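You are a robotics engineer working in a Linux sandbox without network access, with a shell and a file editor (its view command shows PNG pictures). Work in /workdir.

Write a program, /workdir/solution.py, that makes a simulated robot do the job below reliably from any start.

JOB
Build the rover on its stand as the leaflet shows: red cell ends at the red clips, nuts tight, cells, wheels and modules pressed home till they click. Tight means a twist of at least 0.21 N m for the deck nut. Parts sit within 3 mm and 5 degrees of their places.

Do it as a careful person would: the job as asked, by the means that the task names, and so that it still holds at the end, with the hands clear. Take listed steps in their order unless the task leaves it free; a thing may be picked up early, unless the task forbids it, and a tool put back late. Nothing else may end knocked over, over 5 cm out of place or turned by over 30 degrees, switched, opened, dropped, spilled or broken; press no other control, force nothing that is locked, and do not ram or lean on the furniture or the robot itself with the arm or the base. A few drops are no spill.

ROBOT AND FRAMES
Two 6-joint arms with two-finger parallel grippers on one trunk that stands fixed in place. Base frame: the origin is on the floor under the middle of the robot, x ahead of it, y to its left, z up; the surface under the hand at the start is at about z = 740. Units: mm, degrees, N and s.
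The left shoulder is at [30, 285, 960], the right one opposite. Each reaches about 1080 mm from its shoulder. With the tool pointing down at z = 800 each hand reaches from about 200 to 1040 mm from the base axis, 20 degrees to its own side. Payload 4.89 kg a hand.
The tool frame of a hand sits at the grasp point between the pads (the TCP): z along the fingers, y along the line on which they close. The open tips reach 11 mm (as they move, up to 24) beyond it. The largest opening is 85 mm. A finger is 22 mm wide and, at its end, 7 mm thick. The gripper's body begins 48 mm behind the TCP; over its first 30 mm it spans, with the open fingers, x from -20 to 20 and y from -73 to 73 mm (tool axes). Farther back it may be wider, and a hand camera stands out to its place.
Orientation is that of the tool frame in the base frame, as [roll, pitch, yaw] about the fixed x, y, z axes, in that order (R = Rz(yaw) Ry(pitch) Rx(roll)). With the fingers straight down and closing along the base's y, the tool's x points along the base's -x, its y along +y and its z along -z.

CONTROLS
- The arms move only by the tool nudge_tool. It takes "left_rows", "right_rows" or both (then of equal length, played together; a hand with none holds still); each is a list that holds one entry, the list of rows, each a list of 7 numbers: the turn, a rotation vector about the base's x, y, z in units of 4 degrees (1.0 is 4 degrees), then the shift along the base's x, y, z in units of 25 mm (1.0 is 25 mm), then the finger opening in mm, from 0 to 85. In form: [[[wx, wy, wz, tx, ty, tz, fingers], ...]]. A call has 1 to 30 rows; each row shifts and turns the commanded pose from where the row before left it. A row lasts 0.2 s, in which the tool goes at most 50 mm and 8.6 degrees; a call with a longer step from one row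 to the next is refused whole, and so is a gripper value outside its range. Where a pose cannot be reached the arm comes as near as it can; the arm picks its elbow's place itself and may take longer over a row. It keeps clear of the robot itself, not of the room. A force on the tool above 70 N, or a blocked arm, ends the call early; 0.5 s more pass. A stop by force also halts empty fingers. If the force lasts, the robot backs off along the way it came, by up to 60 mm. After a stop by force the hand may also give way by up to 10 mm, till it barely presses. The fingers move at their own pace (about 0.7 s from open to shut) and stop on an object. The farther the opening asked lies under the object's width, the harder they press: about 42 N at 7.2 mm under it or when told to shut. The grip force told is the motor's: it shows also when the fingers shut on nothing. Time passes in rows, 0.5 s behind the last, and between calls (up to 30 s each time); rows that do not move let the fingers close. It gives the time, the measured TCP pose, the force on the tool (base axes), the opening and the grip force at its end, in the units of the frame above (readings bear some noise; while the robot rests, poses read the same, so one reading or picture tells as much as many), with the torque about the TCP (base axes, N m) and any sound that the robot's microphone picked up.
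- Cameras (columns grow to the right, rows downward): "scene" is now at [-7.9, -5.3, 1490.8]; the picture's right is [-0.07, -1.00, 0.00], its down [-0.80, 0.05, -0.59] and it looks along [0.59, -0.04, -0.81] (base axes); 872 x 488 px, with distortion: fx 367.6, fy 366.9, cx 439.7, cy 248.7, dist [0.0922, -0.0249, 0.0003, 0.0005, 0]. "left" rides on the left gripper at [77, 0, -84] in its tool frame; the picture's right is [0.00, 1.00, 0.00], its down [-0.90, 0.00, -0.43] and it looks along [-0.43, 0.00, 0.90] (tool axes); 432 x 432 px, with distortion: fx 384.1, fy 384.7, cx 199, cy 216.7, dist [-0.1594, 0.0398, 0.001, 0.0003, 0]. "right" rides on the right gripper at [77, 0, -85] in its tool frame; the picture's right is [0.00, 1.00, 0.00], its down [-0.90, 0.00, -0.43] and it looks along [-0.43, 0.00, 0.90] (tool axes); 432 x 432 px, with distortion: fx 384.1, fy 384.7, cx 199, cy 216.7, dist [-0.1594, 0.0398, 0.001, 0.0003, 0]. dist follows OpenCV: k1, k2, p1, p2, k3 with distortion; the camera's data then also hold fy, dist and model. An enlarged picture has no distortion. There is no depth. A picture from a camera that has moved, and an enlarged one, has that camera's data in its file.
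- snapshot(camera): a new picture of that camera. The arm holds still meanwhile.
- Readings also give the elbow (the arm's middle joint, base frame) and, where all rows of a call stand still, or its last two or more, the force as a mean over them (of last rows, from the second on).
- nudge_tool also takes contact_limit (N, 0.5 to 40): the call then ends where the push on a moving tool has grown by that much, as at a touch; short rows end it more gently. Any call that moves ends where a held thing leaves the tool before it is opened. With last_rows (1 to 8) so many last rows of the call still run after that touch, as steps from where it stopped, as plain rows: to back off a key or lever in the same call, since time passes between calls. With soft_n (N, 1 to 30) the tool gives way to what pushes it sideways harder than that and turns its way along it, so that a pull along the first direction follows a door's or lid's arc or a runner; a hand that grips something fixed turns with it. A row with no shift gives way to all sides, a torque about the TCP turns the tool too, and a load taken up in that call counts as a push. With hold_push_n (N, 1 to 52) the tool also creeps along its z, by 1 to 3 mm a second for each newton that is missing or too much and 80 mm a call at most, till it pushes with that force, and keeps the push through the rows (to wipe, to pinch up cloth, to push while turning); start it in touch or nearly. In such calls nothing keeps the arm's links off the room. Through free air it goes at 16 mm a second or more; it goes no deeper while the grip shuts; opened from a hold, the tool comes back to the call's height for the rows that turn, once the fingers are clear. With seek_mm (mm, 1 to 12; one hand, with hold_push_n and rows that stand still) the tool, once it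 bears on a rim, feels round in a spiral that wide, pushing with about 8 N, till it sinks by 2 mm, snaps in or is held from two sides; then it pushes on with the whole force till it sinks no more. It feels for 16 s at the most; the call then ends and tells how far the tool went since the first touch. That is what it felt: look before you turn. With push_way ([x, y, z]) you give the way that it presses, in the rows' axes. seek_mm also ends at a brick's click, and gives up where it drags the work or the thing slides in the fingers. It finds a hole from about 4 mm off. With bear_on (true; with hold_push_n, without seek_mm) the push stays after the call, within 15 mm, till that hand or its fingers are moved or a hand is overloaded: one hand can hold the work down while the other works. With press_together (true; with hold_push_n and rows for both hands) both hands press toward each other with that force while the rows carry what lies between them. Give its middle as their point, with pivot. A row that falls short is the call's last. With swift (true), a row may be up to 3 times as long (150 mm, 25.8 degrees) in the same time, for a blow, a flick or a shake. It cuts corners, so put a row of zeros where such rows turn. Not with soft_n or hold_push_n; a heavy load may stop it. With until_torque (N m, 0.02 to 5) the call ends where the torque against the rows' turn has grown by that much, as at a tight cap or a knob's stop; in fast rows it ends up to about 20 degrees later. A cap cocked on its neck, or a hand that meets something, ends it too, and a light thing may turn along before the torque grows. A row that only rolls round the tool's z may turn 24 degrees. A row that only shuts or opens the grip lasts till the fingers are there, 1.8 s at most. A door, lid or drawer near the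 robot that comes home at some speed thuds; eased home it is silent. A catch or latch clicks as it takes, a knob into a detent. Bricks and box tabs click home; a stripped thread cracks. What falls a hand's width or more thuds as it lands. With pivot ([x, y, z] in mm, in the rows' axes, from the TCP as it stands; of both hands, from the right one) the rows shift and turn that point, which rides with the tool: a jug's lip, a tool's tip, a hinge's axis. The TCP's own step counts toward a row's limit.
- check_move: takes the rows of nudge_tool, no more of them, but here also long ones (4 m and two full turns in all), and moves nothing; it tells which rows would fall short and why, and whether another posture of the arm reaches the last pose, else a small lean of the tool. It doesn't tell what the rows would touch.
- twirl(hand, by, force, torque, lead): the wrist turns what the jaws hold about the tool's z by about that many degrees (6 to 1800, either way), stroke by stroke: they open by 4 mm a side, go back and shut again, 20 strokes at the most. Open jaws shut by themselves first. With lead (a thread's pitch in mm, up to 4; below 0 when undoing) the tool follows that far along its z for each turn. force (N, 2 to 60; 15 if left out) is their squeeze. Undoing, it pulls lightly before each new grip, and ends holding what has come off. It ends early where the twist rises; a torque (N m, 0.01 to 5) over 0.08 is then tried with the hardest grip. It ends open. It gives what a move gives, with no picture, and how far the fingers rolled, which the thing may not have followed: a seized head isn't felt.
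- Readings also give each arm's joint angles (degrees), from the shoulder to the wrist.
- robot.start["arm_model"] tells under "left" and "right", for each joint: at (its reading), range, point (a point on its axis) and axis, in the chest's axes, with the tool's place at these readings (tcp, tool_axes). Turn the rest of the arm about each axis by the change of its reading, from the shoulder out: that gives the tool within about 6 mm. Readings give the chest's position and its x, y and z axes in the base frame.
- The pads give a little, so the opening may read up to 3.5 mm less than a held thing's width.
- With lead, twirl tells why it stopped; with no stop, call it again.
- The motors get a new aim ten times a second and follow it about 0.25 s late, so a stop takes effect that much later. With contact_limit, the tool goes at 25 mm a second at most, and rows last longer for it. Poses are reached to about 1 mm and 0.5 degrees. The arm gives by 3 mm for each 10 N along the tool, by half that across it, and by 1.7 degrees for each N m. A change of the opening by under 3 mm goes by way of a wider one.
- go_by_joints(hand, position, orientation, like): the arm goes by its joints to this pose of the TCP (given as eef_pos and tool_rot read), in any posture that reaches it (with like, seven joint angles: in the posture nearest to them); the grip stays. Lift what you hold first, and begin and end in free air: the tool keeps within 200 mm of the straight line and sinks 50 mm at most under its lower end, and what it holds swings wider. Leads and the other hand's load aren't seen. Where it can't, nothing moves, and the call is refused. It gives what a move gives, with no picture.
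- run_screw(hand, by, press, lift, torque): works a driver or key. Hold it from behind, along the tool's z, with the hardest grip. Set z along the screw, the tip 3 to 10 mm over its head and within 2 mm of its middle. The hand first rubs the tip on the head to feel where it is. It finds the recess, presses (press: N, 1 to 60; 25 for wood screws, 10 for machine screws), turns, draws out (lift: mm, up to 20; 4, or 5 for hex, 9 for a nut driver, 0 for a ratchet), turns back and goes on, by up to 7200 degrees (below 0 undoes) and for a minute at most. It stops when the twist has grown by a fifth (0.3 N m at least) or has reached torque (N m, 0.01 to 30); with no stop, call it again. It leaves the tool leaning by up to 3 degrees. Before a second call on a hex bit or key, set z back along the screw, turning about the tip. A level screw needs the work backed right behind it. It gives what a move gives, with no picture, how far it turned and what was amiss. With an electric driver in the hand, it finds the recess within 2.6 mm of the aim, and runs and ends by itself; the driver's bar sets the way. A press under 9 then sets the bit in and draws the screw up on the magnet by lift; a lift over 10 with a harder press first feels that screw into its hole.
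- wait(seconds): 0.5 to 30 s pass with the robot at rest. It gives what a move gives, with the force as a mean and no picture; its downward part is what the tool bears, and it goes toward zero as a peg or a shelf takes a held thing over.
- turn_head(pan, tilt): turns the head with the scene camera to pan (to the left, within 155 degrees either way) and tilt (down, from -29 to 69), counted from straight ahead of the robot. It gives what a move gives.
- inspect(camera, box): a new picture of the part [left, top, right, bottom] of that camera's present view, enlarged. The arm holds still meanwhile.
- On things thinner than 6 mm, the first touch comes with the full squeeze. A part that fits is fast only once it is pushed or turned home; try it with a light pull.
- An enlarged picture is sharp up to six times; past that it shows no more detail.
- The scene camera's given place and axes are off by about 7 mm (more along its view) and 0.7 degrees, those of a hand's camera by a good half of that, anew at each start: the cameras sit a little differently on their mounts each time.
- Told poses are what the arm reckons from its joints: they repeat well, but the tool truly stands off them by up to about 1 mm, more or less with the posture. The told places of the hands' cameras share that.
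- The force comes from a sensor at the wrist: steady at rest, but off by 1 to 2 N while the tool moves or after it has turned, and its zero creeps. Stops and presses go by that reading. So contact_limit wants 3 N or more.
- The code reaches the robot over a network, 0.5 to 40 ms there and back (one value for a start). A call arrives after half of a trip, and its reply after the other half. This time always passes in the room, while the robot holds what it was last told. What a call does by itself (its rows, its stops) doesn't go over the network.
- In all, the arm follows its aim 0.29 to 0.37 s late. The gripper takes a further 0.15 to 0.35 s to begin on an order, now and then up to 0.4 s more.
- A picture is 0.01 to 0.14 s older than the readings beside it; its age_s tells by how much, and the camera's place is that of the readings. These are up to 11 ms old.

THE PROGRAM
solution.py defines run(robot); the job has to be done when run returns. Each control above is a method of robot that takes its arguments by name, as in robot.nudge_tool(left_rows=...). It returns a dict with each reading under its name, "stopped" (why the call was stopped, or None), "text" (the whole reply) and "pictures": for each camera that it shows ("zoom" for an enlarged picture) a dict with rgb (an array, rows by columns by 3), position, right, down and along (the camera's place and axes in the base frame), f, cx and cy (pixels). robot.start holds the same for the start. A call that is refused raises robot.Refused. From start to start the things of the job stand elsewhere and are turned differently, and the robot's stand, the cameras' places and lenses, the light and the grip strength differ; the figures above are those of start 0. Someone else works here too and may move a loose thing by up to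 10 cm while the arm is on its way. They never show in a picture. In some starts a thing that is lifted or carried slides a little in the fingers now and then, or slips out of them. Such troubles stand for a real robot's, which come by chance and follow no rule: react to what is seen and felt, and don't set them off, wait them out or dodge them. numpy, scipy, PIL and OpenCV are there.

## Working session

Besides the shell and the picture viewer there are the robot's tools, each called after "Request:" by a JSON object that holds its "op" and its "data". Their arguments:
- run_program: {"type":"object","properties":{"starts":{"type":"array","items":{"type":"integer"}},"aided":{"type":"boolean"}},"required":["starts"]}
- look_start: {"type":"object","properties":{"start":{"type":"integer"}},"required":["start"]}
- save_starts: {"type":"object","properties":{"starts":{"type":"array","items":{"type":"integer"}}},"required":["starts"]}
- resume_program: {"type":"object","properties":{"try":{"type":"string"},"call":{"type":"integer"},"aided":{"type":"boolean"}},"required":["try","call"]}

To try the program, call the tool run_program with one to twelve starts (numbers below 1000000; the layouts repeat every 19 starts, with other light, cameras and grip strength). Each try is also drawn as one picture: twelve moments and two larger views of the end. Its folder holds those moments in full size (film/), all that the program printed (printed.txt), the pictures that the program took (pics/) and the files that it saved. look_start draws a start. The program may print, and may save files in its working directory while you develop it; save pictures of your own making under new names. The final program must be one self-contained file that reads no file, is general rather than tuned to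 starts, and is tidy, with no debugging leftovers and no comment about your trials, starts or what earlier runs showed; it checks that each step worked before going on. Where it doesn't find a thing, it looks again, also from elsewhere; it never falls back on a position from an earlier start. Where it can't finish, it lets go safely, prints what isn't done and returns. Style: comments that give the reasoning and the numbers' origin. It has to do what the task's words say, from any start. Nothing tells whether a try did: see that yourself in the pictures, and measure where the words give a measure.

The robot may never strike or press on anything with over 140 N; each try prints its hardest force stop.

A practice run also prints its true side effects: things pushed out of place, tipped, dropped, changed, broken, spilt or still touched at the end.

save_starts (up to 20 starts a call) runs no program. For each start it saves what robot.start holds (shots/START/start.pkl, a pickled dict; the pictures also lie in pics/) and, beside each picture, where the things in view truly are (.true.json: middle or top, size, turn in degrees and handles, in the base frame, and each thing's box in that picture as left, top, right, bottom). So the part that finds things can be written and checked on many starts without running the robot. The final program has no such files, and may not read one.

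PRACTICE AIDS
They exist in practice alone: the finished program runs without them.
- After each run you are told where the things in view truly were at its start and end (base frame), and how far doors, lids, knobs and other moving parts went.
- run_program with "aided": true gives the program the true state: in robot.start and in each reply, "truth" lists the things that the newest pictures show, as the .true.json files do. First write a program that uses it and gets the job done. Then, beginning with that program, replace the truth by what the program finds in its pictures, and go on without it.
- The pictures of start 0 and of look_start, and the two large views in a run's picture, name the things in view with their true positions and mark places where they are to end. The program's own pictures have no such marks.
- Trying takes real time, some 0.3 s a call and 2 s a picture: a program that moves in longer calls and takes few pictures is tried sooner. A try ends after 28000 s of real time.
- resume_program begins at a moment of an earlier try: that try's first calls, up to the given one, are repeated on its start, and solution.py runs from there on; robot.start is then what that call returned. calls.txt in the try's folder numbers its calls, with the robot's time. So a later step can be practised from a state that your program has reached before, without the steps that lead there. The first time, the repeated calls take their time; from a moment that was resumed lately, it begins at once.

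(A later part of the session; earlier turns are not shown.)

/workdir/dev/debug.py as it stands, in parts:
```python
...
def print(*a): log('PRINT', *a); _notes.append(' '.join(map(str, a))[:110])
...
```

View /workdir/tmp/v.png

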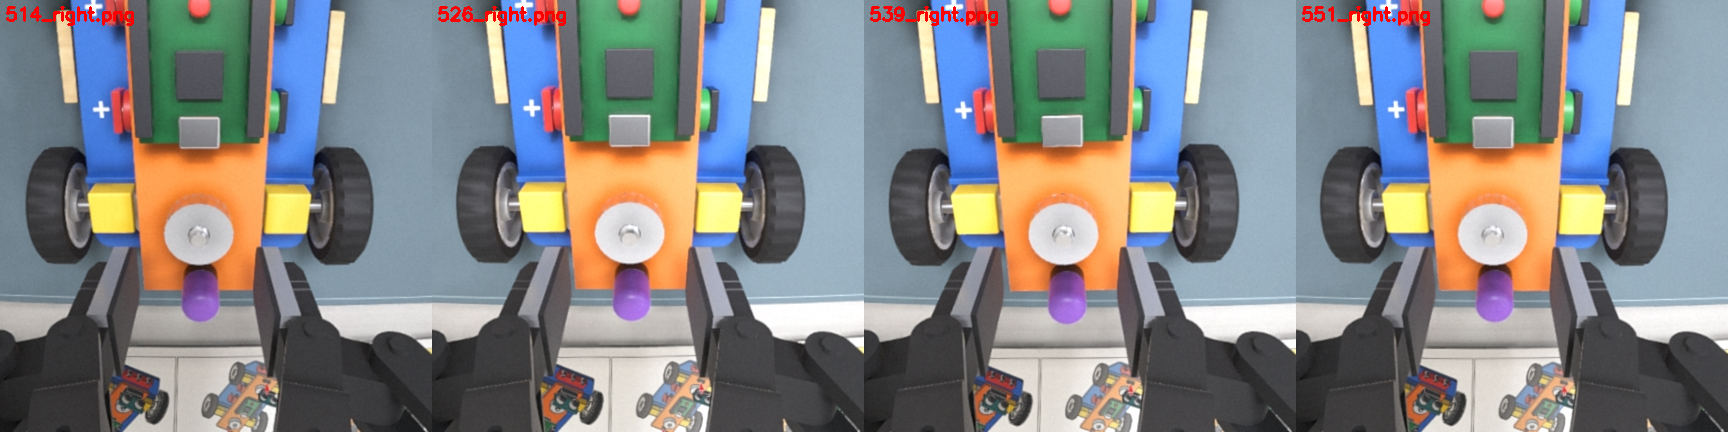

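```bash
cd /workdir; for s in 150 124 129 144 118 127 132; do echo == $s; cat runs/019_start$s/printed.txt; done; sed -n 255,360p src/60_build.py
```

```text
== 150
spacer fitted at 138 s
spacer: the spacer is not where it was
spacer fitted at 297 s
cell fitted at 330 s
cell fitted at 361 s
line sensor fitted at 401 s
motor fitted at 450 s
motor: the motor does not go home
motor fitted at 655 s
motor fitted at 738 s
motor fitted at 778 s
deck fitted at 811 s
nut: the twist at the wrist rose to the torque asked for
nut fitted at 1000 s
nut: the twist at the wrist rose to the torque asked for
nut fitted at 1188 s
wheel fitted at 1232 s
wheel fitted at 1273 s
wheel fitted at 1315 s
wheel fitted at 1354 s
controller fitted at 1392 s
beacon fitted at 1430 s
sonar: the sonar is not in the fingers
sonar fitted at 1562 s
The rover is built.
== 124
spacer fitted at 125 s
spacer fitted at 160 s
cell fitted at 192 s
cell fitted at 225 s
line sensor fitted at 267 s
motor: the motor is not in the fingers
motor: the motor is not where it was
motor fitted at 352 s
motor fitted at 416 s
motor fitted at 465 s
motor fitted at 527 s
deck fitted at 562 s
nut: the twist at the wrist rose to the torque asked for
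nut fitted at 760 s
nut: the twist at the wrist rose to the torque asked for
nut fitted at 956 s
wheel fitted at 999 s
wheel fitted at 1035 s
wheel fitted at 1075 s
wheel fitted at 1115 s
controller fitted at 1154 s
beacon fitted at 1223 s
sonar fitted at 1258 s
The rover is built.
== 129
spacer fitted at 125 s
spacer fitted at 166 s
cell fitted at 202 s
cell fitted at 233 s
line sensor fitted at 268 s
motor fitted at 317 s
motor fitted at 366 s
motor fitted at 420 s
motor: the motor is not in the fingers
motor: the motor is not where it was
motor fitted at 528 s
deck fitted at 564 s
nut: the twist at the wrist rose to the torque asked for
nut fitted at 766 s
nut: the twist at the wrist rose to the torque asked for
nut fitted at 962 s
wheel fitted at 1010 s
wheel fitted at 1048 s
wheel fitted at 1091 s
wheel fitted at 1125 s
controller fitted at 1162 s
beacon fitted at 1199 s
sonar fitted at 1236 s
The rover is built.
== 144
spacer fitted at 142 s
spacer: the spacer is not in the fingers
spacer: the spacer is not where it was
spacer fitted at 205 s
cell: the left arm was stopped: stopped in row 4 (left hand): the held thing left the tool; the commanded pose is now the measured one
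cell fitted at 270 s
cell: the right arm was stopped: stopped in row 1 (right hand): the held thing left the tool; the commanded pose is now the measured one
cell fitted at 377 s
line sensor fitted at 407 s
motor fitted at 461 s
motor fitted at 506 s
motor fitted at 612 s
motor fitted at 658 s
deck fitted at 709 s
nut: the twist at the wrist rose to the torque asked for
nut fitted at 912 s
nut: the twist at the wrist rose to the torque asked for
nut fitted at 1117 s
wheel fitted at 1160 s
wheel fitted at 1195 s
wheel fitted at 1234 s
wheel fitted at 1270 s
controller fitted at 1309 s
beacon fitted at 1345 s
sonar fitted at 1394 s
The rover is built.
== 118
spacer fitted at 127 s
spacer fitted at 156 s
cell fitted at 199 s
cell: the left arm was stopped: stopped in row 10 (left hand): the held thing left the tool; the commanded pose is now the measured one
cell fitted at 260 s
line sensor fitted at 301 s
motor: the motor is not where it was
motor fitted at 363 s
motor fitted at 440 s
motor fitted at 488 s
motor fitted at 539 s
deck fitted at 573 s
nut: the twist at the wrist rose to the torque asked for
nut fitted at 763 s
nut: the twist at the wrist rose to the torque asked for
nut fitted at 955 s
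wheel: the left arm was stopped: stopped in row 10 (left hand): the held thing left the tool; the commanded pose is now the measured one
wheel fitted at 1022 s
wheel fitted at 1057 s
wheel fitted at 1094 s
wheel fitted at 1135 s
controller fitted at 1172 s
beacon fitted at 1206 s
sonar fitted at 1241 s
The rover is built.
== 127
spacer fitted at 136 s
spacer: the spacer is not where it was
spacer fitted at 177 s
cell fitted at 214 s
cell fitted at 246 s
line sensor fitted at 284 s
motor fitted at 384 s
motor fitted at 463 s
motor fitted at 518 s
motor: the right arm was stopped: stopped in row 3 (right hand): the held thing left the tool; the commanded pose is now the measured one
motor fitted at 615 s
deck fitted at 647 s
nut: the twist at the wrist rose to the torque asked for
nut fitted at 845 s
nut: the twist at the wrist rose to the torque asked for
nut fitted at 1040 s
wheel fitted at 1080 s
wheel fitted at 1117 s
wheel fitted at 1158 s
wheel fitted at 1204 s
controller fitted at 1243 s
beacon fitted at 1277 s
sonar fitted at 1309 s
The rover is built.
== 132
spacer fitted at 132 s
spacer fitted at 167 s
cell fitted at 201 s
cell fitted at 279 s
line sensor: the line sensor is not where it was
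line sensor fitted at 366 s
motor fitted at 418 s
motor fitted at 466 s
motor fitted at 554 s
motor fitted at 602 s
deck fitted at 638 s
nut: the twist at the wrist rose to the torque asked for
nut fitted at 846 s
nut: the twist at the wrist rose to the torque asked for
nut fitted at 1047 s
wheel fitted at 1098 s
wheel fitted at 1134 s
wheel fitted at 1179 s
wheel fitted at 1214 s
controller fitted at 1253 s
beacon: the right arm was stopped: stopped in row 5 (right hand): the held thing left the tool; the commanded pose is now the measured one
beacon fitted at 1320 s
sonar fitted at 1359 s
The rover is built.

    # ---- choosing

    def choose(self, place):
        """The best plan among the loose parts of that kind, or None."""
        best = None
        for part in sorted(self.bench.parts(place.kind), key=lambda p: np.linalg.norm(p.middle() - place.pose[:3, 3])):
            plan = Planner(self.bench, part, self.failed).plan(place, self.arms)
            if plan and (best is None or plan.cost < best.cost):
                best = plan
            if best and best.cost < 8 + place.slant / 5:
                break
        return best

    def open_spots(self, part):
        """Spots on the mat to lay a part on, the best first: near it, near the rover and with room all round."""
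        rover = self.bench.rover
        spots = apply(rover, [(x, y, MAT_Z) for x in range(-160, 101, 20) for y in range(-380, 381, 20)])
        obstacles = self.bench.things() + FLOOR.only(FLOOR.paints == WOOD).at(rover)
        room = np.minimum(obstacles.distances(spots).min(0), self.bench.on_mat(spots) + 30) - part.kind.radius
        costs = np.linalg.norm(spots - part.middle(), axis=1) + np.abs(spots[:, 1]) + 15 * np.maximum(0, 60 - room)
        return spots[np.argsort(costs)]

    def relay(self, part):
        """A plan that lays a part out in the open, as nearly the right way up as may be, or None."""
        kind, planner, spots = part.kind, Planner(self.bench, part, self.failed), self.open_spots(part)
        found = []
        for up in kind.ups:
            tipped = Part(kind, kind.resting(up, 0, EZ)).tipped()
            # Moving it without righting it can help only once.
            if tipped > max(0, part.tipped() + (-30 if part in self.laid_out else 30)) + 1:
                continue
            for spot in spots[[0, 8]]:
                pose = kind.resting(up, 0, spot)
                turns = [inverse(pose) @ kind.resting(up, yaw, spot) @ twin for yaw in range(0, 360, 30) for twin in kind.twins]
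                plan = planner.plan(Place(kind, pose, 12, 60, turns=np.unique(np.round(turns, 4) + 0.0, axis=0)), self.arms)
                if plan:
                    found.append((plan.cost + tipped / 6, plan))
                    break
        return min(found, key=lambda f: f[0])[1] if found else None

    def lay_out(self, parts):
        """Lay out the first of these parts that can be moved; give whether one could."""
        for part in parts:
            plan = self.relay(part)
            if plan:
                plan = self.take(plan)
                self.lay(plan.arm, plan.put)
                self.laid_out.append(part)
                return True
        return False

    def in_the_way(self, place):
        """The loose parts that a part coming to this place would hit, or that a shaft or a wheel would wall in."""
        zones = [(place, 20 if place.kind is WHEEL else 2)]
        if place.kind is MOTOR:
            wheels = [other.at(self.bench.rover) for other in places() if other.kind is WHEEL]
            zones.append((min(wheels, key=lambda wheel: np.linalg.norm(wheel.pose[:3, 3] - place.pose[:3, 3])), 20))
        return [part for part in self.bench.loose if self.laid_out.count(part) < 2
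                and any(gap(zone.kind.solid.at(zone.short(zone.pose, back)), part.kind, part.pose) < margin
                        for zone, margin in zones for back in (0, zone.travel))]

    def make_room(self, parts):
        """None of these parts can go where it should: lay one out, or else one that is in its way."""
        if self.lay_out(parts + [other for other in self.bench.loose for part in parts
                                 if other not in parts and gap(other.solid(), part.kind, part.pose) < 35]):
            return
        for part in parts:                              # it may have been seen wrongly
            self.examine(part, np.roll((0, 60, -60, 120, -120), len(self.failed)))
        self.failed.append((None, np.eye(4)))
        raise Trouble(f'there is no way to grasp the {parts[0].kind.name}')

    # ---- handling

    def take(self, plan):
        """Look at the part from just above it and grasp it; give the plan as it was carried out."""
        arm, part = plan.arm, plan.part
        self.failed.append((arm, plan.pick))
        if grazing(part.middle() - (plan.hover @ arm.camera)[:3, 3]) and not part.examined:
            self.use(arm)
            if not self.examine(part):
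                raise Trouble(f'the {part.kind.name} is not where it was')
        self.use(arm)
        for _ in range(4):
            self.travel(arm, plan.hover, plan.opening)
            view = arm.look()
            if not self.bench.measure(view, part):
                raise Trouble(f'the {part.kind.name} is not where it was')
            for other in list(self.bench.loose):
                if other is not part and gap(other.solid(), part.kind, part.pose) < 45:
                    self.bench.measure(view, other)
            self.bench.search([view])
            plan = Planner(self.bench, part, self.failed[:-1]).plan(plan.place, [arm], hovering=True)
            if not plan:
                raise Trouble(f'the {part.kind.name} cannot be grasped as it lies')
            if turned(plan.hover, arm.pose) < 8 and np.linalg.norm(plan.hover[:3, 3] - arm.pose[:3, 3]) < 12:
                break
        else:
            self.travel(arm, plan.hover, plan.opening)
        if arm.opening != plan.opening:
            arm.grip(plan.opening)
        arm.trim(plan.hover)
        if arm.feel(plan.pick, step=3) and np.linalg.norm(arm.pose[:3, 3] - plan.pick[:3, 3]) > 2:
            raise Trouble(f'something is in the way to the {part.kind.name}')
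        # The pads centre the part and square it up; only the other errors of the hand's pose stay.
        hand = twisted(plan.pick, twist_between(plan.pick, arm.pose) * (0, 1, 0, 1, 0, 1))
```

```bash
cd /workdir; cat src/50_plan.py; cat dev/build.sh; ls dev; ls runs/019_start150 runs/019_start150/pics | head -30; ls runs/019_start150/pics | wc -l
```

```text
# ------------------------------------------------------------------------------------ planning

HOVER = 40          # the hand takes its last look this far short of a grasp
PLAY = 7            # the fingers open by this much to let go
AWKWARD = 22        # a plan that costs more slants the hand in a tight spot
BARRED = 100        # a cost that rules a pose out


def clearance(obstacles, width, pose):
    """The least distance, up to 8 mm, between the hand at that pose and the obstacles."""
    solid, skin = hand_model(round(width))
    obstacles = obstacles.at(inverse(pose))
    near = solid.distances(obstacles.poses[:, :3, 3]).min(0) < np.linalg.norm(obstacles.halves, axis=1) + 8
    return float(obstacles.only(near).distances(skin).min(initial=8))


def lean(pose):
    """How far the fingers point from straight down."""
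    return np.degrees(np.arccos(np.clip(-pose[..., 2, 2], -1, 1)))


def turned(poses, other):
    """By how much these poses are turned against another."""
    return np.degrees(np.arccos(np.clip(((poses[..., :3, :3] * other[:3, :3]).sum((-2, -1)) - 1) / 2, -1, 1)))


def backed(pose, distance):
    """The hand drawn back along its fingers."""
    return shifted(pose, -distance * pose[:3, 2])


class Place:
    """Where a part is to go: its pose there, and the way by which it comes in.

    The part starts travel mm short of that pose, and slant is how far the fingers may point off
    the way.  Within catch mm of the pose it may be let go; without a catch it has to click.
    turns are the other poses that would do as well.
    """

    def __init__(self, kind, pose, travel, slant, catch=None, way=-EZ, turns=None):
        self.kind, self.pose, self.travel, self.slant, self.catch, self.way = kind, pose, travel, slant, catch, way
        self.turns = np.array(kind.twins if turns is None else turns)

    def short(self, pose, distance):
        return shifted(pose, -distance * self.way)

    def at(self, rover):
        return Place(self.kind, rover @ self.pose, self.travel, self.slant, self.catch, rover[:3, :3] @ self.way, self.turns)


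class Plan:
    """A way to take a part and set it in a place: the hand's poses at both ends."""

    def __init__(self, cost, arm, part, place, width, pick, opening, slide, put):
        self.cost, self.arm, self.part, self.place, self.width = cost, arm, part, place, width
        self.pick, self.opening, self.slide, self.put = pick, opening, slide, put
        self.hover = backed(pick, HOVER)
        self.turn = inverse(place.pose) @ put @ inverse(pick) @ part.pose      # which of the place's turns it is

    def fits(self, width):
        """Whether that reading of the opening means the part is held; the pads give up to 3.5 mm."""
        return -4.5 < width - self.width < 2.5


@functools.lru_cache(None)
def grasps(kind):
    """All different grasps of a kind as (cost, width, the hand's pose in the part's frame)."""
    found = {}
    for rank, (point, closing, width, most, least) in enumerate(kind.grips):
        for side, angle in itertools.product((1, -1), range(0, 360, 15)):
            along = turn(closing * angle) @ (EX if closing[2] else -EZ)
            rotation = np.array([np.cross(side * closing, along), side * closing, along]).T
            # Gripping 6 mm off the pads' middle dodges a neighbour, or gets a tilted pad deeper.
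            for offset, reach in itertools.product((0, 6, -6), np.arange(most, least - 0.1, -1.5)):
                pose = frame(point - rotation @ (offset, 0, fingertip(width) - reach), rotation)
                alike = min(tuple(twin.ravel()) for twin in np.round(kind.twins @ pose + 1e-6, 2))
                found.setdefault(alike, (1.5 * min(rank, 3) + abs(offset) / 5 + 0.6 * (most - reach), width, pose))
    return list(found.values())


def cheapest(poses, costs, judge):
    """(cost, pose, ...) for the best of these poses, or None; judge gives (added cost, ...) or None."""
    best = None
    for k in np.argsort(costs):
        if costs[k] >= (best[0] - 0.3 if best else BARRED):
            break
        verdict = judge(poses[k])
        if verdict and (best is None or costs[k] + verdict[0] < best[0]):
            best = (costs[k] + verdict[0], poses[k], *verdict[1:])
    return best


class Planner:
    """Chooses the arm and the grasp with which a part gets to a place and nothing is hit.

    failed lists the (arm, pose) of grasps that came to nothing; their like is avoided.
    """

    def __init__(self, bench, part, failed=()):
        self.part, self.failed = part, failed
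        self.floor, self.things = FLOOR.at(bench.rover), bench.things(but=part)
        self.known = {}

    def once(self, function, *arguments):
        """The function's result, worked out only the first time; the last argument is a pose."""
        key = (function.__name__, *arguments[:-1], arguments[-1].round(2).tobytes())
            self.known[key] = function(*arguments)

    def room(self, width, pose):
        """Clearance from things; the floor's height is well known, so 1.2 mm is ample there."""
        floor = clearance(self.floor, width, pose)
        return floor - 1.2 if floor < 1.2 else clearance(self.things, width, pose)

    def awkwardness(self, width, poses):
        """The costs of these poses at first sight: upright with the camera toward the robot is best."""
        tips = np.array([(x, y * (width / 2 + 3), fingertip(width), 1) for x in (-11, 11) for y in (-1, 1)])
        corners = (poses @ tips.T)[:, :3].transpose(0, 2, 1).reshape(-1, 3)
        sunk = self.floor.distances(corners).min(0).reshape(-1, 4).min(1) < 1.2
        return np.where(sunk | (lean(poses) > 61), BARRED, (lean(poses) / 20) ** 2 + 0.3 * (1 + poses[:, 0, 0]))

    def reaches(self, arm, poses):
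        joints = None
        for pose in poses:
            joints = arm.solve(pose, joints, 6)         # the way there needs some leeway
            if joints is None or not arm.clears(joints, self.floor + self.things, arm.other.parked):
                return False
        return True

    def slide(self, width, pose):
        """The shift along the floor that frees the part from under an overhang, or None."""
        shifts = [np.zeros(3)] + [turn(EZ * a) @ EX * far + 1.5 * EZ for far in (12, 25, 45) for a in range(0, 360, 45)]
        for margin, shift in itertools.product((3, 0.5), shifts):
            least = min(margin, self.once(self.gap, self.part.pose) - 0.3)
            way = [shift * share for share in (0.5, 1)] + [shift + EZ * z for z in range(4, 60, 4)]
            if (all(self.once(self.gap, shifted(self.part.pose, s)) > least for s in way)
                    and all(clearance(self.things, width, shifted(pose, s)) > 0.5 for s in way[::2])):
                return shift
        return None

    def gap(self, pose):
        return gap(self.things, self.part.kind, pose)

    def approach(self, width, pose):
        """(cost, opening, slide) of coming in to grasp at that pose, or None."""
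        options = []
        for spare in (16, 10, 6) if self.room(width, pose) >= 1 else ():
            opening = min(85, width + spare)
            way = [backed(pose, back) for back in (0, 12, 26, HOVER)]
            room = min(self.room(opening, at) for at in way + [shifted(way[-1], z * EZ) for z in (12, 25)])
            if room >= 1:
                options.append((0.3 * (16 - spare) + 1.5 * max(0, 5 - room), opening))
            if room >= 5:
                break
        slide = self.slide(width, pose) if options else None
        return None if slide is None else (*min(options), slide)

    def judge_pick(self, arm, width, pose):
        approach, hover = self.once(self.approach, width, pose), backed(pose, HOVER)
        if not approach or not self.reaches(arm, (pose, hover, shifted(pose, 90 * EZ))):
            return None
        eye, skin = (hover @ arm.camera)[:3, 3], apply(self.part.pose, self.part.kind.skin[::7])
        hidden = np.mean(self.things.cast(eye, unit(skin - eye))[0] < np.linalg.norm(skin - eye, axis=1) - 3)
        tried = sum(other is arm and turned(pose, before) < 20 and np.linalg.norm(pose[:3, 3] - before[:3, 3]) < 25
                    for other, before in self.failed)
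        return approach[0] + 6 * hidden + 4 * tried, *approach[1:]

    def entry(self, width, place, pose):
        """The clearance on the way in to a place, while letting go and on the way out."""
        room = 8
        for opening, at in ((width, pose), (width + PLAY, pose), (width + PLAY, backed(pose, 15)),
                            (width, place.short(pose, place.travel / 2)), (width, place.short(pose, place.travel))):
            room = min(room, self.room(opening, at)) if room >= 1 else room
        return room

    def judge_put(self, arm, width, place, pose):
        room, start = self.once(self.entry, width, place, pose), place.short(pose, place.travel)
        if room < 1 or not self.reaches(arm, (backed(pose, HOVER), pose, start, shifted(start, 60 * EZ))):
            return None
        # A camera that looks along the way in sees the errors that matter, those across it.
        sight = unit(pose[:3, 3] - (pose @ arm.camera)[:3, 3])
        return (max(0, 3 - room) + 8 * max(0, 0.7 - sight @ place.way),)

    def plan(self, place, arms, hovering=False):
        """The best plan, or None.  A hand that hovers over the part already is turned as little as may be."""
        kind, options, best = self.part.kind, [], None
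        drops = (place.pose @ place.turns)[:, 2, 3] - place.pose[2, 3]
        for cost, width, grasp in grasps(kind):
            picks, puts = self.part.pose @ kind.twins @ grasp, place.pose @ place.turns @ grasp
            slanting = puts[:, :3, 2] @ place.way < np.cos(np.radians(place.slant + 1))
            if lean(picks).min() > 61 or slanting.all():
                continue
            pick_costs = self.awkwardness(width, picks) + (turned(picks, arms[0].pose) / 25 if hovering else 0)
            put_costs = self.awkwardness(width, puts) + BARRED * slanting + drops / 3
            for rank, arm in enumerate(arms):
                own = cost + 0.7 * rank + np.linalg.norm(self.part.middle()[:2] - arm.points[0, :2]) / 150
                options.append((own + pick_costs.min() + put_costs.min(), own, arm, width, grasp,
                                picks, pick_costs, puts, put_costs))
        for least, cost, arm, width, grasp, picks, pick_costs, puts, put_costs in sorted(options, key=lambda o: o[0]):
            if least >= (0.85 * best.cost if best else BARRED):
                break
            if hand_model(round(width))[0].only(slice(2, None)).at(grasp).distances(kind.skin).min() < 0.5:
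                continue
            pick = cheapest(picks, pick_costs, lambda pose: self.once(self.judge_pick, arm, width, pose))
            put = pick and cheapest(puts, put_costs, lambda pose: self.judge_put(arm, width, place, pose))
            if put and (best is None or cost + pick[0] + put[0] < best.cost):
                best = Plan(cost + pick[0] + put[0], arm, self.part, place, width, *pick[1:], put[1])
        return best
#!/bin/sh
cd /workdir
cat src/*.py > solution.py
[ "$1" = final ] || cat dev/debug.py $@ >> solution.py
python3 -c "import ast;ast.parse(open('solution.py').read())"
build.sh
crops.py
debug.py
dims.py
e1.py
e2.py
e3.py
e4.py
fast.py
ins.py
kin0.py
lg.sh
load.py
motors.py
rebench.py
show.py
sub.py
survey_only.py
t1.py
t2.py
t_ev.py
t_fake.py
t_measure.py
t_plan.py
t_sight.py
t_survey.py
t_truth.py
t_white.py
tri.py
view.py
x2_lib.py
x_lib.py
runs/019_start150:
calls.txt
film
film.png
pics
printed.txt
solution.py

runs/019_start150/pics:
000_left.json
000_left.png
000_right.json
000_right.png
000_scene.json
000_scene.png
003_scene.json
003_scene.png
004_zoom.json
004_zoom.png
005_zoom.json
005_zoom.png
006_zoom.json
006_zoom.png
010_zoom.json
010_zoom.png
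013_zoom.json
013_zoom.png
015_zoom.json
015_zoom.png
018_zoom.json
174
```

```bash
cd /workdir; awk '$2>1425' runs/019_start150/calls.txt | grep -v nudge; awk '$2>1425' runs/019_start150/calls.txt | wc -l; python3 - <<'EOF'
import glob, cv2, numpy as np, json
calls = [l.split() for l in open('runs/019_start150/calls.txt')]
first = min(int(c[0]) for c in calls if c[0].isdigit() and float(c[1]) > 1428)
fs = [f for f in sorted(glob.glob('runs/019_start150/pics/*_zoom.png')) if int(f.split('/')[-1].split('_')[0]) >= first]
print(fs)
ims = [cv2.resize(cv2.imread(f), (480, 480)) for f in fs[:12]]
for im, f in zip(ims, fs): cv2.putText(im, f[-12:], (5, 20), 0, 0.6, (0, 0, 255), 2)
while len(ims) % 4: ims.append(ims[0] * 0)
cv2.imwrite('tmp/v.png', np.vstack([np.hstack(ims[i:i+4]) for i in range(0, len(ims), 4)]))
EOF
```

```text
568 1434.6 s inspect
572 1440.9 s inspect
585 1466.5 s inspect
597 1487.6 s inspect
605 1504.6 s inspect
617 1529.3 s inspect
624 1539.2 s inspect
631 1550.7 s inspect
78
['runs/019_start150/pics/566_zoom.png', 'runs/019_start150/pics/570_zoom.png', 'runs/019_start150/pics/576_zoom.png', 'runs/019_start150/pics/588_zoom.png', 'runs/019_start150/pics/594_zoom.png', 'runs/019_start150/pics/604_zoom.png', 'runs/019_start150/pics/606_zoom.png', 'runs/019_start150/pics/614_zoom.png', 'runs/019_start150/pics/623_zoom.png', 'runs/019_start150/pics/627_zoom.png', 'runs/019_start150/pics/640_zoom.png', 'runs/019_start150/pics/652_zoom.png', 'runs/019_start150/pics/661_zoom.png', 'runs/019_start150/pics/673_zoom.png', 'runs/019_start150/pics/680_zoom.png', 'runs/019_start150/pics/687_zoom.png']
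```

View /workdir/tmp/v.png

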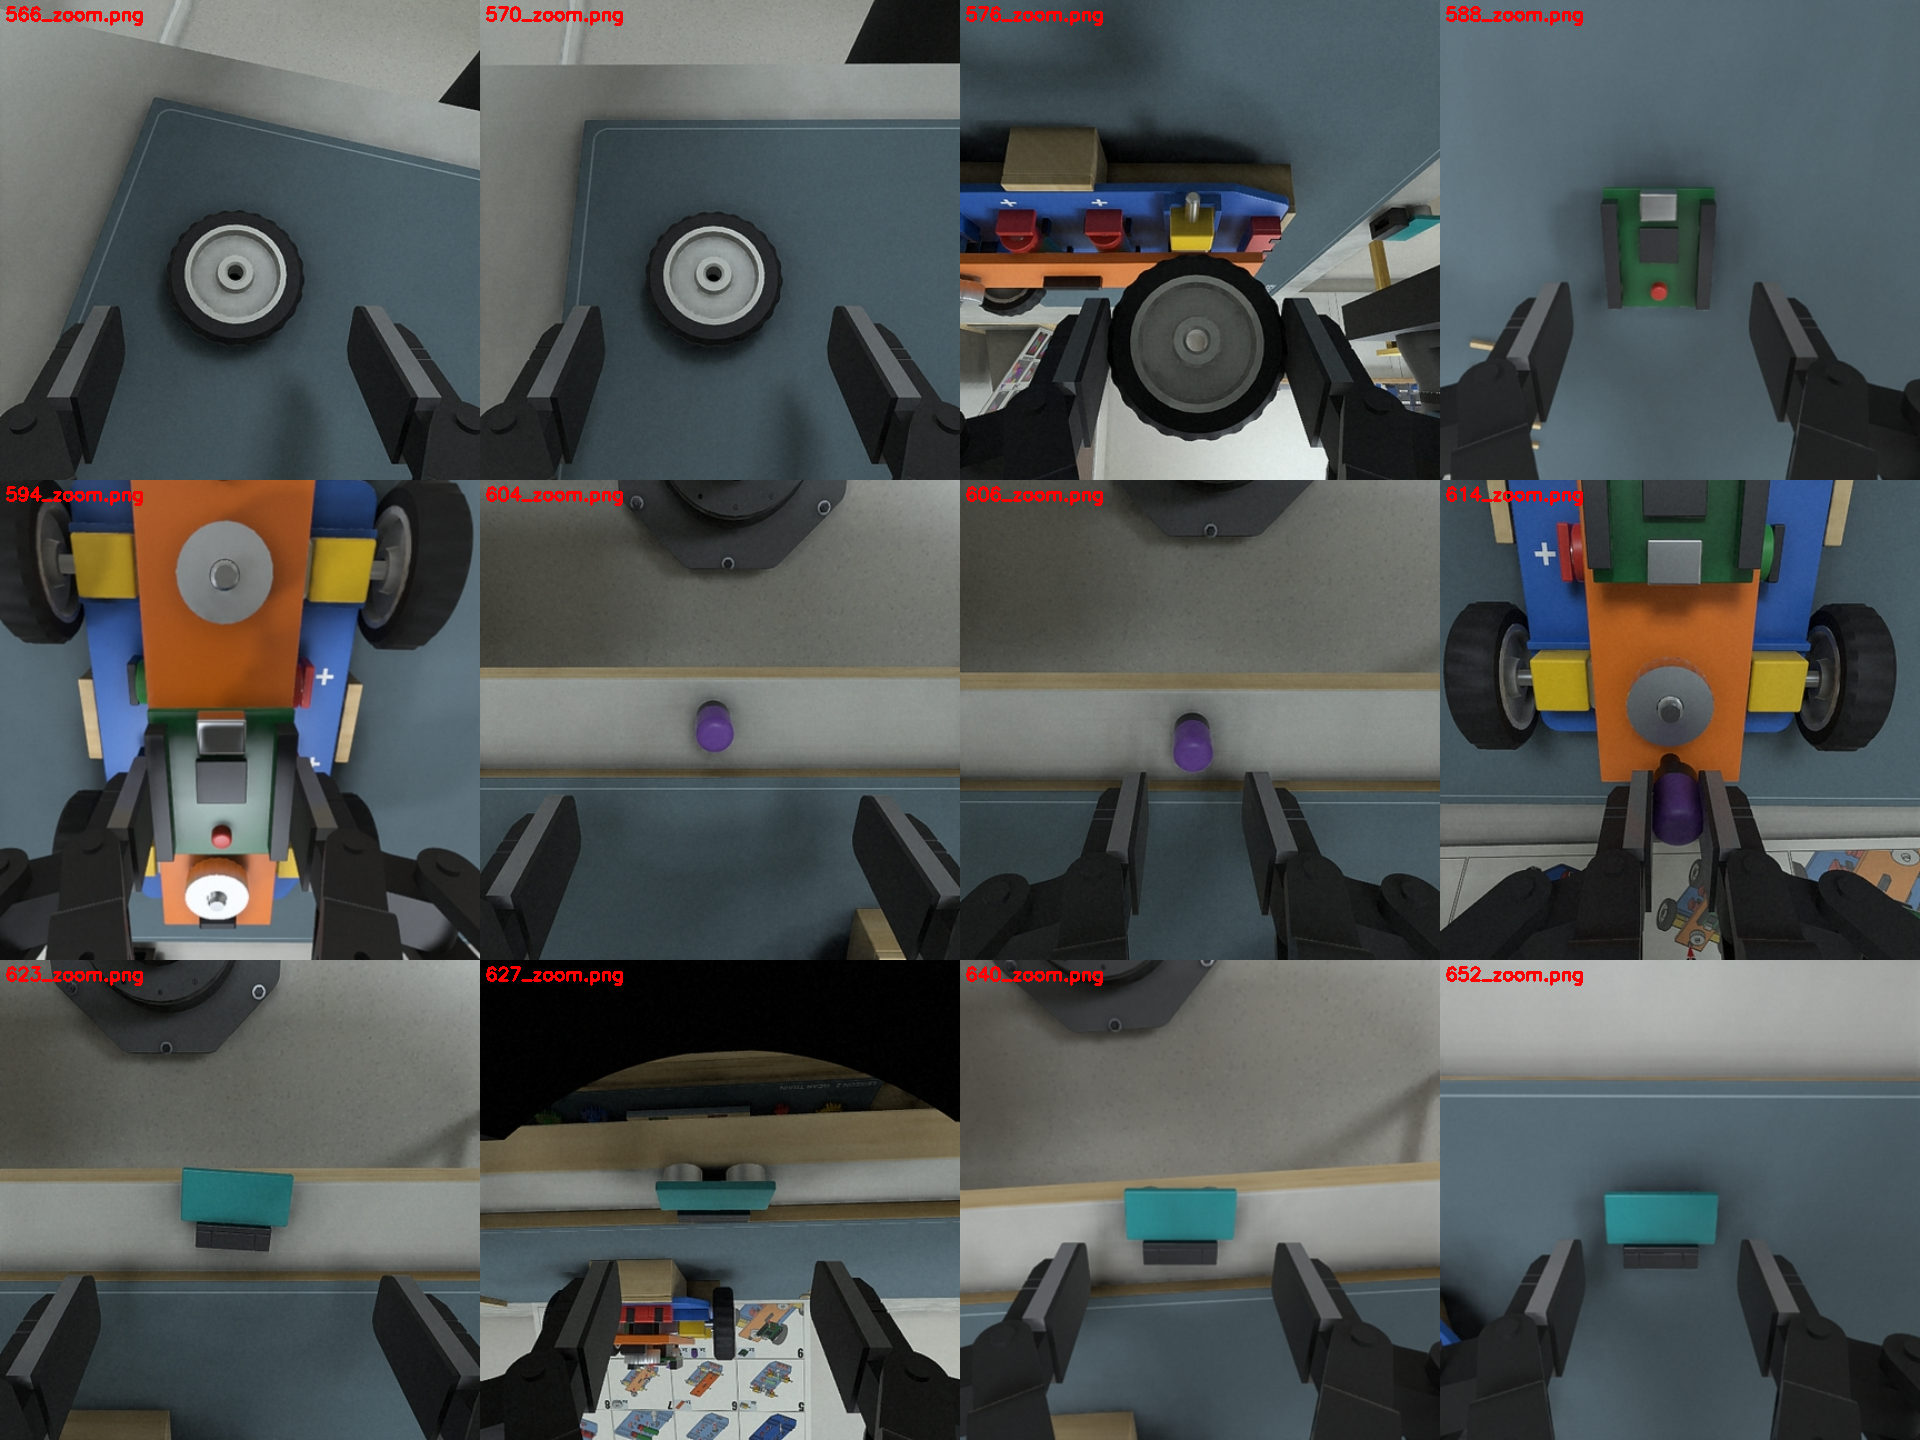

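```bash
cd /workdir; cat dev/load.py dev/t_fake.py; cat src/30_bench.py; sed -n 236,256p src/60_build.py
```

```text
import glob, pickle, sys, time, json
sys.path.insert(0,'/workdir/dev')
for f in sorted(glob.glob('/workdir/src/*.py')): exec(compile(open(f).read(), f, 'exec'))
from view import sheet
np.set_printoptions(precision=2, suppress=True, linewidth=170, legacy="1.25")
def overlay(view, solid, others=None, k=2, reach=1.0, alledges=False):
    im = cv2.resize(view.raw, None, fx=k, fy=k, interpolation=cv2.INTER_CUBIC)
    def dot(p,c): cv2.circle(im, tuple(int(round(x*16)) for x in (p+.5)*k-.5), 14, c, -1, cv2.LINE_AA, 4)
    if alledges:
        P,_,_ = solid.edges(view.eye, 3/view.scale(solid.poses[0,:3,3])); px = view.project(P)
        vis = solid.cast(view.eye, view.rays(px))[0] > np.linalg.norm(P-view.eye,axis=1)-.6
        for p in px[vis]: dot(p,(255,255,0))
        return im
    o = Outline(view, solid, reach, others)
    for p,a in zip(o.pixels,o.agreement()): dot(p, (0,255,0) if a>.3 else (255,0,255))
    return im
def fmt(T): return f"{T[:3,3]} r{turn_vector(T[:3,:3])}"
KIND={k.name:k for k in KINDS}
def log(*a): print(*a)
def view_of(d):
    T=d['told']; v=View(dict(right=T[:3,0],down=T[:3,1],along=T[:3,2],position=T[:3,3],f=d['f'],cx=d['centre'][0],cy=d['centre'][1],rgb=d['rgb']),inverse(T)@d['pose'],d['gains'],fingers(np.clip(d['width'],0,85)).at(d['tool']) if 'tool' in d else None)
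    return v
def bench_from(d):
    s=d['before']; b=Bench(s['rover'],s['leaflet']); b.loose=[Part(KIND[n],p,c) for n,p,c in s['loose']]; b.fitted=[Part(KIND[n],p) for n,p in s['fitted']]; return b
def views_of(run): return pickle.load(open(glob.glob(f'/workdir/runs/{run}*/views.pkl')[0],'rb'))
def crop(v,S,c,r,oth=None,size=150):
    px=patch(v,c,r,size/r); im=sample(v.raw,px).copy(); k=(px[0,1,0]-px[0,0,0])
    if S is not None:
        o=Outline(v,S,1,oth)
        for p,a in zip((o.pixels-px[0,0])/k,o.agreement()): cv2.circle(im,tuple(int(x) for x in p.round()),2,(0,255,0) if a>.3 else (255,0,255),-1)
    return im
# kinematic dry run of the whole build on true/surveyed layouts: python3 dev/t_fake.py starts...
exec(open('/workdir/dev/load.py').read())
import os
NAME={'deck spacer':SPACER,'battery cell':CELL,'gear motor':MOTOR,'top deck':DECK,'deck nut':NUT,'rover wheel':WHEEL,'controller board':BOARD}
class R:
    Refused=KeyError
def play(self,poses,**o):
    j=self.joints
    for p in poses:
        j2=self.solve(p,j)
        if j2 is None: print('  !! unreachable',self.side,fmt(p)); break
        j=j2
    R.t+=len(poses)*.2+.5
    r=self.readings; s=self.side; p=poses[-1]
    r[s+'_eef_pos']=p[:3,3]; r[s+'_tool_rot']=Rotation.from_matrix(p[:3,:3]).as_euler('xyz',degrees=True); r[s+'_joint angles']=np.insert(j,2,0)
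    r[s+'_width']=self.opening+10 if (self.load or sys._getframe(2).f_code.co_name=='take' and self.opening==R.w-10) else self.opening
    self.aim=p
    if 'hold_push_n' in o: self.clicked=True
Arm.play=play; Arm.look=lambda s:None; Arm.call=lambda s,*a,**k:{'stopped':'twist'}
Bench.measure=lambda s,v,p:True; Bench.search=lambda s,v:None
Builder.sight=lambda s,a:s.bench.rover; Builder.touch=lambda s,a,p,r:0; Builder.inspect=lambda s,a,p:(p,True); Builder.hunt=lambda *a:None; Builder.examine=lambda *a:True
Builder.sink_motor=lambda s,a,pl,put:a.line(put) or True
_take=Builder.take
def take(s,P):
    R.w=P.width; yaw=lambda T: round(np.degrees(np.arctan2(-T[1,0], -T[0,0])))
    if V or P.cost>9+P.place.slant/5 or P.place.travel==12: print(f'  {P.part.kind.name}{" RELAY"*(P.place.travel==12)} cost {P.cost:.1f} {P.arm.side} w{P.width} o{P.opening} lean {lean(P.pick):.0f}/{lean(P.put):.0f} yaw {yaw(P.pick)}/{yaw(P.put)} slide {P.slide.round(0)} at {apply(inverse(s.bench.rover),P.part.middle()).round()} tip {P.part.tipped():.0f}')
    return _take(s,P)
Builder.take=take
V='-v' in sys.argv
def layout(s):
    f=sorted(glob.glob(f'/workdir/benches/{s%19}.pkl'))
    if f: return bench_from(pickle.load(open(f[0],'rb')))
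    T=json.load(open(glob.glob(f'/workdir/shots/{s}/pics/*scene*.true.json')[0])); T=T if isinstance(T,list) else T['things']
    o=np.array([t['centre'] for t in T if 'motor' in t['name']]).mean(0)+(107.5,0,21)
    b=Bench(frame(o),frame((200,0,TABLE_Z),turn(EY*30)))
    for t in T:
        k=NAME.get(t['name'])
        if k:
            c=np.array(t['centre']); yaw={CELL:t['yaw']+90,MOTOR:0 if c[1]<o[1] else 180,DECK:t['yaw']+90,BOARD:t['yaw']+90}.get(k,0)
            b.loose.append(Part(k,k.resting(EZ,yaw,np.r_[c[:2],max(740,t['foot_top_z'][0])])))
    for k,x,y in((LINE,40,-130),(SONAR,0,300),(BEACON,-30,-330)): b.loose.append(Part(k,k.resting(EZ,40,o+(x,y,MAT_Z))))
    return b
def dry(s,b=None):
    r=R(); r.start=pickle.load(open(f'/workdir/shots/{s}/start.pkl','rb')); R.t=0; R.w=0; B=Builder(r); t=time.time()
    def prepare():
        B.raise_hands(); B.bench=b or layout(s)
        for arm in B.arms:
            arm.aside = frame((350, B.bench.rover[1, 3] + arm.sign * 500, 1050), pointing()); arm.parked = arm.body(arm.solve(arm.aside))
    B.prepare=prepare; print('start',s); B.build(); print(f'  sim {R.t:.0f}s cpu {time.time()-t:.0f}s'); return B
if __name__=='__main__':
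    for s in sys.argv[1:]:
        if s!='-v': dry(int(s))
def setup(s):
    r=R(); r.start=pickle.load(open(f'/workdir/shots/{s}/start.pkl','rb')); R.t=0; R.w=0; B=Builder(r); B.raise_hands(); B.bench=layout(s)
    for arm in B.arms:
        arm.aside = frame((350, B.bench.rover[1, 3] + arm.sign * 500, 1050), pointing()); arm.parked = arm.body(arm.solve(arm.aside))
    return B


# ---------------------------------------------------------------------------- what lies where

FAINT, LIKELY, SURE = 0.1, 0.2, 0.4     # scores of a fit from which a part is taken to be there


def calibrate(views, pose, guess, spread, reaches, slack=1):
    """Fit the chassis and the camera's seat on its mount together; give both and the worst match.

    The chassis is held to the guess within spread.  A hand's camera sits within about 0.5 degrees
    and 5 mm (more along its view) of where it is told to; slack multiplies that.
    """
    mount = inverse(views[0].told) @ views[0].pose
    stiffness = np.diag(1 / np.r_[spread, slack * np.array([0.5, 0.5, 0.5, 5, 5, 10])])
    for reach in reaches:
        rows = [(stiffness, stiffness @ np.r_[twist_between(pose, guess), twist_between(mount, np.eye(4))])]
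        for view in views:
            outline = Outline(view, CHASSIS.at(pose), reach)
            by_chassis, shifts = outline.equations(pose, reach)
            rows.append((np.hstack([by_chassis, -outline.equations(view.pose, reach)[0]]), shifts))
        step = np.linalg.lstsq(*(np.concatenate(r) for r in zip(*rows)), rcond=None)[0]
        pose, mount = twisted(pose, step[:6]), twisted(mount, step[6:])
        for view in views:
            view.pose = view.told @ mount
    return pose, mount, min(float(Outline(v, CHASSIS.at(pose), 1).agreement().mean()) for v in views)


def find_chassis(view):
    """The chassis' pose in a picture that shows all of it, and the match.  Its nose faces the robot."""
    found = [(np.eye(4), 0)]
    for pixel in blobs(view, PLATE, None)[:3]:
        spot = view.on_level(pixel, PLATE_HEIGHT) - 5 * EZ
        for slack in (60, 25):                          # its looks change with its place, so search again from the find
            for guess in [pose for pose in guesses(view, PLATE, spot, slack, None) if pose[0, 0] > 0][:1]:
                found.append(settle([view], PLATE, guess, None, (0.01, 0.01, 10, 20, 20, 0.01), (12, 8, 6, 4, 3, 2, 1.5)))
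                spot = apply(found[-1][0], (*PLATE.middle[:2], -5))
        if found[-1][1] > 0.25:
            break
    return max(found, key=lambda f: f[1])


def mat_gains(view, rover):
    """The white balance that gives the mat its known colour."""
    points = np.array([(x, y, MAT_Z) for x in range(-180, 150, 10) for y in range(-400, 400, 10) if abs(y) > 85])
    pixels = view.project(apply(rover, points))
    colours = sample(view.raw, pixels[view.inside(pixels)][None])[0] + 1.0
    gains = MAT_COLOUR / np.median(colours / colours.mean(1, keepdims=True), 0)
    return gains / gains.mean()


def find_leaflet(view, rover):
    """The leaflet's pose in the rover's frame, by the dark lines between its drawings."""
    dark = ramp(cv2.morphologyEx(view.hsv[..., 2], cv2.MORPH_BLACKHAT, np.ones((5, 5))), 0.02, 0.12)
    dark *= ramp(cv2.blur(view.likeness(WHITE), (9, 9)), 0.5, 0.8)          # lines on blank paper only
    grid = np.array([(0, y, z) for y in LEAFLET_COLUMNS for z in np.arange(5, 180, 12)]
                    + [(0, y, z) for z in LEAFLET_ROWS[:3] for y in np.arange(-200, 200, 12)], float)

    def pose(x, y, yaw):
        return frame((x, y, TABLE_Z), turn(EZ * yaw) @ turn(EY * LEAFLET_LEAN))

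    best = (0, 210, 0, 0)
    for step, counts in ((5, (14, 45, 8)), (1.5, (4, 4, 4))):
        lines = cv2.GaussianBlur(dark, (0, 0), 0.5 * step * view.fineness())
        xs, ys, yaws = (middle + np.arange(-n, n + 1) * size
                        for middle, n, size in zip(best[1:], counts, (step, step, 0.35 * step)))
        places, tops = np.array([(x, y, 0) for x in xs for y in ys]), []
        for yaw in yaws:
            pixels = view.project(apply(rover, apply(pose(0, 0, yaw), grid) + places[:, None]))
            scores = (sample(lines, pixels) * view.inside(pixels)).mean(1)
            tops.append((scores.max(), *places[scores.argmax(), :2], yaw))
        best = max(tops)
    return pose(*best[1:])


def gap(obstacles, kind, pose):
    """The least distance, up to 50 mm, between a part at that pose and the obstacles."""
    near = obstacles.near(apply(pose, kind.middle), kind.radius + 50)
    return float(near.distances(apply(pose, kind.skin)).min(initial=50))


def grazing(sight):
    """Whether a line of sight goes down at less than 35 degrees."""
    return angle_between(sight, -EZ) > 55


class Part:
    def __init__(self, kind, pose, score=0.0):
        self.kind, self.pose, self.score = kind, pose, score
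        self.examined = False                           # whether a hand has had a close look at it

    def solid(self):
        return self.kind.solid.at(self.pose)

    def middle(self):
        return apply(self.pose, self.kind.middle)

    def tipped(self):
        """How far it is from lying the usual way up."""
        return float(np.degrees(np.arccos(np.clip((self.pose @ self.kind.twins)[:, 2, 2].max(), -1, 1))))

    def merit(self):
        """The score, less if it lies on its side or its back: a bare back matches all too easily."""
        return self.score * (1, 0.8, 0.62)[round(self.tipped() / 90)]

    def overlaps(self, other):
        return np.linalg.norm(self.middle()[:2] - other.middle()[:2]) < min(self.kind.radius, 18) + 3


class Bench:
    """What is known to lie on the table."""

    def __init__(self, rover, leaflet):
        self.rover, self.leaflet = rover, leaflet
        self.loose, self.fitted = [], []                # fitted parts are kept in the rover's frame
        self.doubts = []                                # poor fits and last sightings of missing parts
        self.lost = []                                  # parts that a close look did not bear out

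    def built(self):
        """The rover as far as it is built, in its own frame."""
        return CHASSIS + sum(part.solid() for part in self.fitted)

    def things(self, but=None):
        fixed = (self.built() + STAND + LEAFLET.at(self.leaflet)).at(self.rover)
        return sum((part.solid() for part in self.loose if part is not but), fixed)

    def parts(self, kind):
        return [part for part in self.loose if part.kind is kind]

    def missing(self, kind):
        return kind.count - sum(part.kind is kind for part in self.loose + self.fitted)

    def lose(self, part):
        """Give up a part's place; the search for it starts there."""
        self.loose = [other for other in self.loose if other is not part]
        self.lost.append(part)
        self.doubts.append(Part(part.kind, part.pose, 1))

    def on_mat(self, point):
        """How far within the mat's border a point lies; below zero it is off the mat."""
        local = apply(inverse(self.rover @ MAT.poses[0]), point)
        return (MAT.halves[0] - np.abs(local))[..., :2].min(-1)

    def levels(self, view, kind, pixel):
        """The heights at which a part in that pixel may lie."""
        inside = self.on_mat(view.on_level(pixel, self.rover[2, 3] + MAT_Z + 5))
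        levels = [MAT_Z + 8] * (kind is DECK) + [MAT_Z] * int(inside > -25) + [TABLE_Z] * int(inside < 15)
        if self.built().at(self.rover).cast(view.eye, view.rays(pixel[None]))[1][0] >= 0:
            levels += [0] + [DECK_TOP for part in self.fitted if part.kind is DECK]
        return [self.rover[2, 3] + level for level in levels]

    def ground(self, view, part, others, slack):
        """The part moved along the line of sight till it rests on something, and fitted again.

        One picture tells distances poorly, but a part neither floats nor sinks into the floor or the rover.
        """
        pose, kind, ray = part.pose, part.kind, unit(part.middle() - view.eye)
        if part.middle()[2] > self.rover[2, 3]:
            raised, built = [pose] + [shifted(pose, -back * ray) for back in range(2, 13, 2)], self.built().at(self.rover)
            pose = next((one for one in raised if gap(built, kind, one) > -1), pose)
        for _ in range(3):
            drop = min(gap(FLOOR.at(self.rover), kind, pose), max(0, gap(others, kind, pose)))
            if abs(drop) > slack:
                pose = shifted(pose, ray * drop / max(0.3, -ray[2]))
        if pose is part.pose:
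            return part
        return Part(kind, *settle([view], kind, pose, others, resting_spread(pose, kind, 1, 0.1), (2, 1.5, 1)))

    def detect(self, view, kind, pixel, others):
        """The best fit of such a part that takes in that pixel."""
        found, slack = [Part(kind, np.eye(4))], max(12, 0.9 * kind.radius)
        for level in self.levels(view, kind, pixel):
            spot = view.on_level(pixel, level + 10) - 10 * EZ
            near = others.near(spot, kind.radius + slack + 60)
            for guess in guesses(view, kind, spot, slack, near):
                middle = apply(guess, kind.middle)
                # It may hang over the mat's border, or lie on the rover's clips.
                tilt = 10 if abs(self.on_mat(middle)) < kind.radius or level > self.rover[2, 3] - 1 else 1
                part = Part(kind, *settle([view], kind, guess, near, resting_spread(guess, kind, tilt, tilt / 4), (5, 4, 2.5, 1.5)))
                found.append(self.ground(view, part, near, 2.5) if part.score > FAINT else part)
        return max(found, key=Part.merit)

    def search(self, views):
        """Add the parts that are missing and that one of these views shows."""
        for kind in filter(self.missing, KINDS):
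            found, others = [], self.things()
            for view in views:
                view.set_mat(MAT.at(self.rover))
                pixels, misses = blobs(view, kind, others), 0
                for pixel in pixels[self.on_mat(view.on_level(pixels, self.rover[2, 3] + MAT_Z)) > -200]:
                    sure = [part for part in found if part.score > SURE]
                    if misses == 10 or len(sure) >= self.missing(kind) and misses:
                        break
                    if all(part.solid().cast(view.eye, view.rays(pixel[None]))[1][0] < 0 for part in sure):
                        part = self.detect(view, kind, pixel, others)
                        found = [other for other in found if not (other.overlaps(part) and other.merit() < part.merit())]
                        found += [part] * (not any(other.overlaps(part) for other in found))
                        misses += part.score < SURE
            for part in sorted(found, key=lambda p: -p.score):
                least = SURE if any(other.kind is kind and other.overlaps(part) for other in self.lost) else LIKELY
                if part.score > FAINT and self.things().distances(part.middle()[None]).min() > 3:
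                    (self.loose if part.score > least and self.missing(kind) else self.doubts).append(part)

    def measure(self, view, part):
        """Measure a known part anew; give False, and give it up, if it should show there and doesn't."""
        kind, others = part.kind, self.things(but=part).near(part.middle(), 200)
        if shown(view, kind, part.pose, others) < 0.3:
            return True
        view.set_mat(MAT.at(self.rover))
        fresh, found, view = self.detect(view, kind, view.project(part.middle()), others), [], view.lenient()
        # It most likely lies flat, but it may also lean on something.
        for pose, tilt, trust in ((fresh.pose, 0.7, 1.1), (fresh.pose, 12, 1), (part.pose, 12, 1)):
            reaches = (2, 1.5, 1, 0.7) if tilt < 1 else (5, 4, 3, 2, 1.5, 1, 0.7)
            one = Part(kind, *settle([view], kind, pose, others, resting_spread(pose, kind, tilt, tilt * 0.4), reaches))
            one = self.ground(view, one, others, 0.6) if one.score > FAINT else one
            found.append((one.merit() * trust, one))
        best = max(found, key=lambda f: f[0])[1]
        if best.score < LIKELY or others.distances(best.middle()[None]).min(initial=9) < -4:
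            self.lose(part)
            return False
        # A grazing view tells distances poorly: it only moves a part that has plainly gone elsewhere.
        if not grazing(part.middle() - view.eye) or np.linalg.norm(best.middle() - part.middle()) > 5:
            part.pose, part.score, part.examined = best.pose, best.score, True
        return True

    def follow_rover(self, views, others, reach):
        """Measure the rover anew, for it has play in its stand and the mat can slide; give it as seen, or None.

        Its height doesn't change, but a view from the side shows how far the arm errs in height there.
        """
        reaches = [r for r in (16, 12, 9, 6, 4, 2.5, 1.5, 1, 0.7) if r <= reach]
        spread = (0.01, 0.01, reach / 8, reach / 2, reach / 2, 1 if grazing(views[0].pose[:3, 2]) else 0.01)
        pose, match = fit(views, self.built(), self.rover, spread, reaches, STAND.at(self.rover) + others)
        if match < LIKELY:
            return None
        self.rover = shifted(pose, EZ * (self.rover[2, 3] - pose[2, 3]))
        return pose
                    visited.append(max(doubts, key=lambda part: part.score))
                    self.bench.search(self.peer(visited[-1].middle(), 280 if visited[-1].score == 1 else 200))
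            if enough():
                break
            self.bench.search(self.survey() if spot is None else self.peer(spot, 260))
        self.bench.doubts = [part for part in self.bench.doubts if self.bench.missing(part.kind) and part not in visited]

    def examine(self, part, yaws=(0, 60, -60, 120, -120)):
        """Measure a part from close above; give whether it is there."""
        return all(self.bench.measure(view, part) for view in self.peer(part.middle(), 170, yaws))

    def gather(self, kind):
        """Make sure of the loose parts of a kind: those that seem to lie oddly get a close look."""
        for part in self.bench.parts(kind):
            if not part.examined and (part.tipped() > 10 or part.score < 0.3 or self.bench.on_mat(part.middle()) < 0):
                self.examine(part)
        # A part that has gone astray may lie in the way, even on the rover, so it is sought at once.
        astray, self.sought = [part.kind for part in self.bench.lost[self.sought:]], len(self.bench.lost)
        self.hunt([kind, *astray], lambda: self.bench.parts(kind) and not any(map(self.bench.missing, astray)))

    # ---- choosing
```

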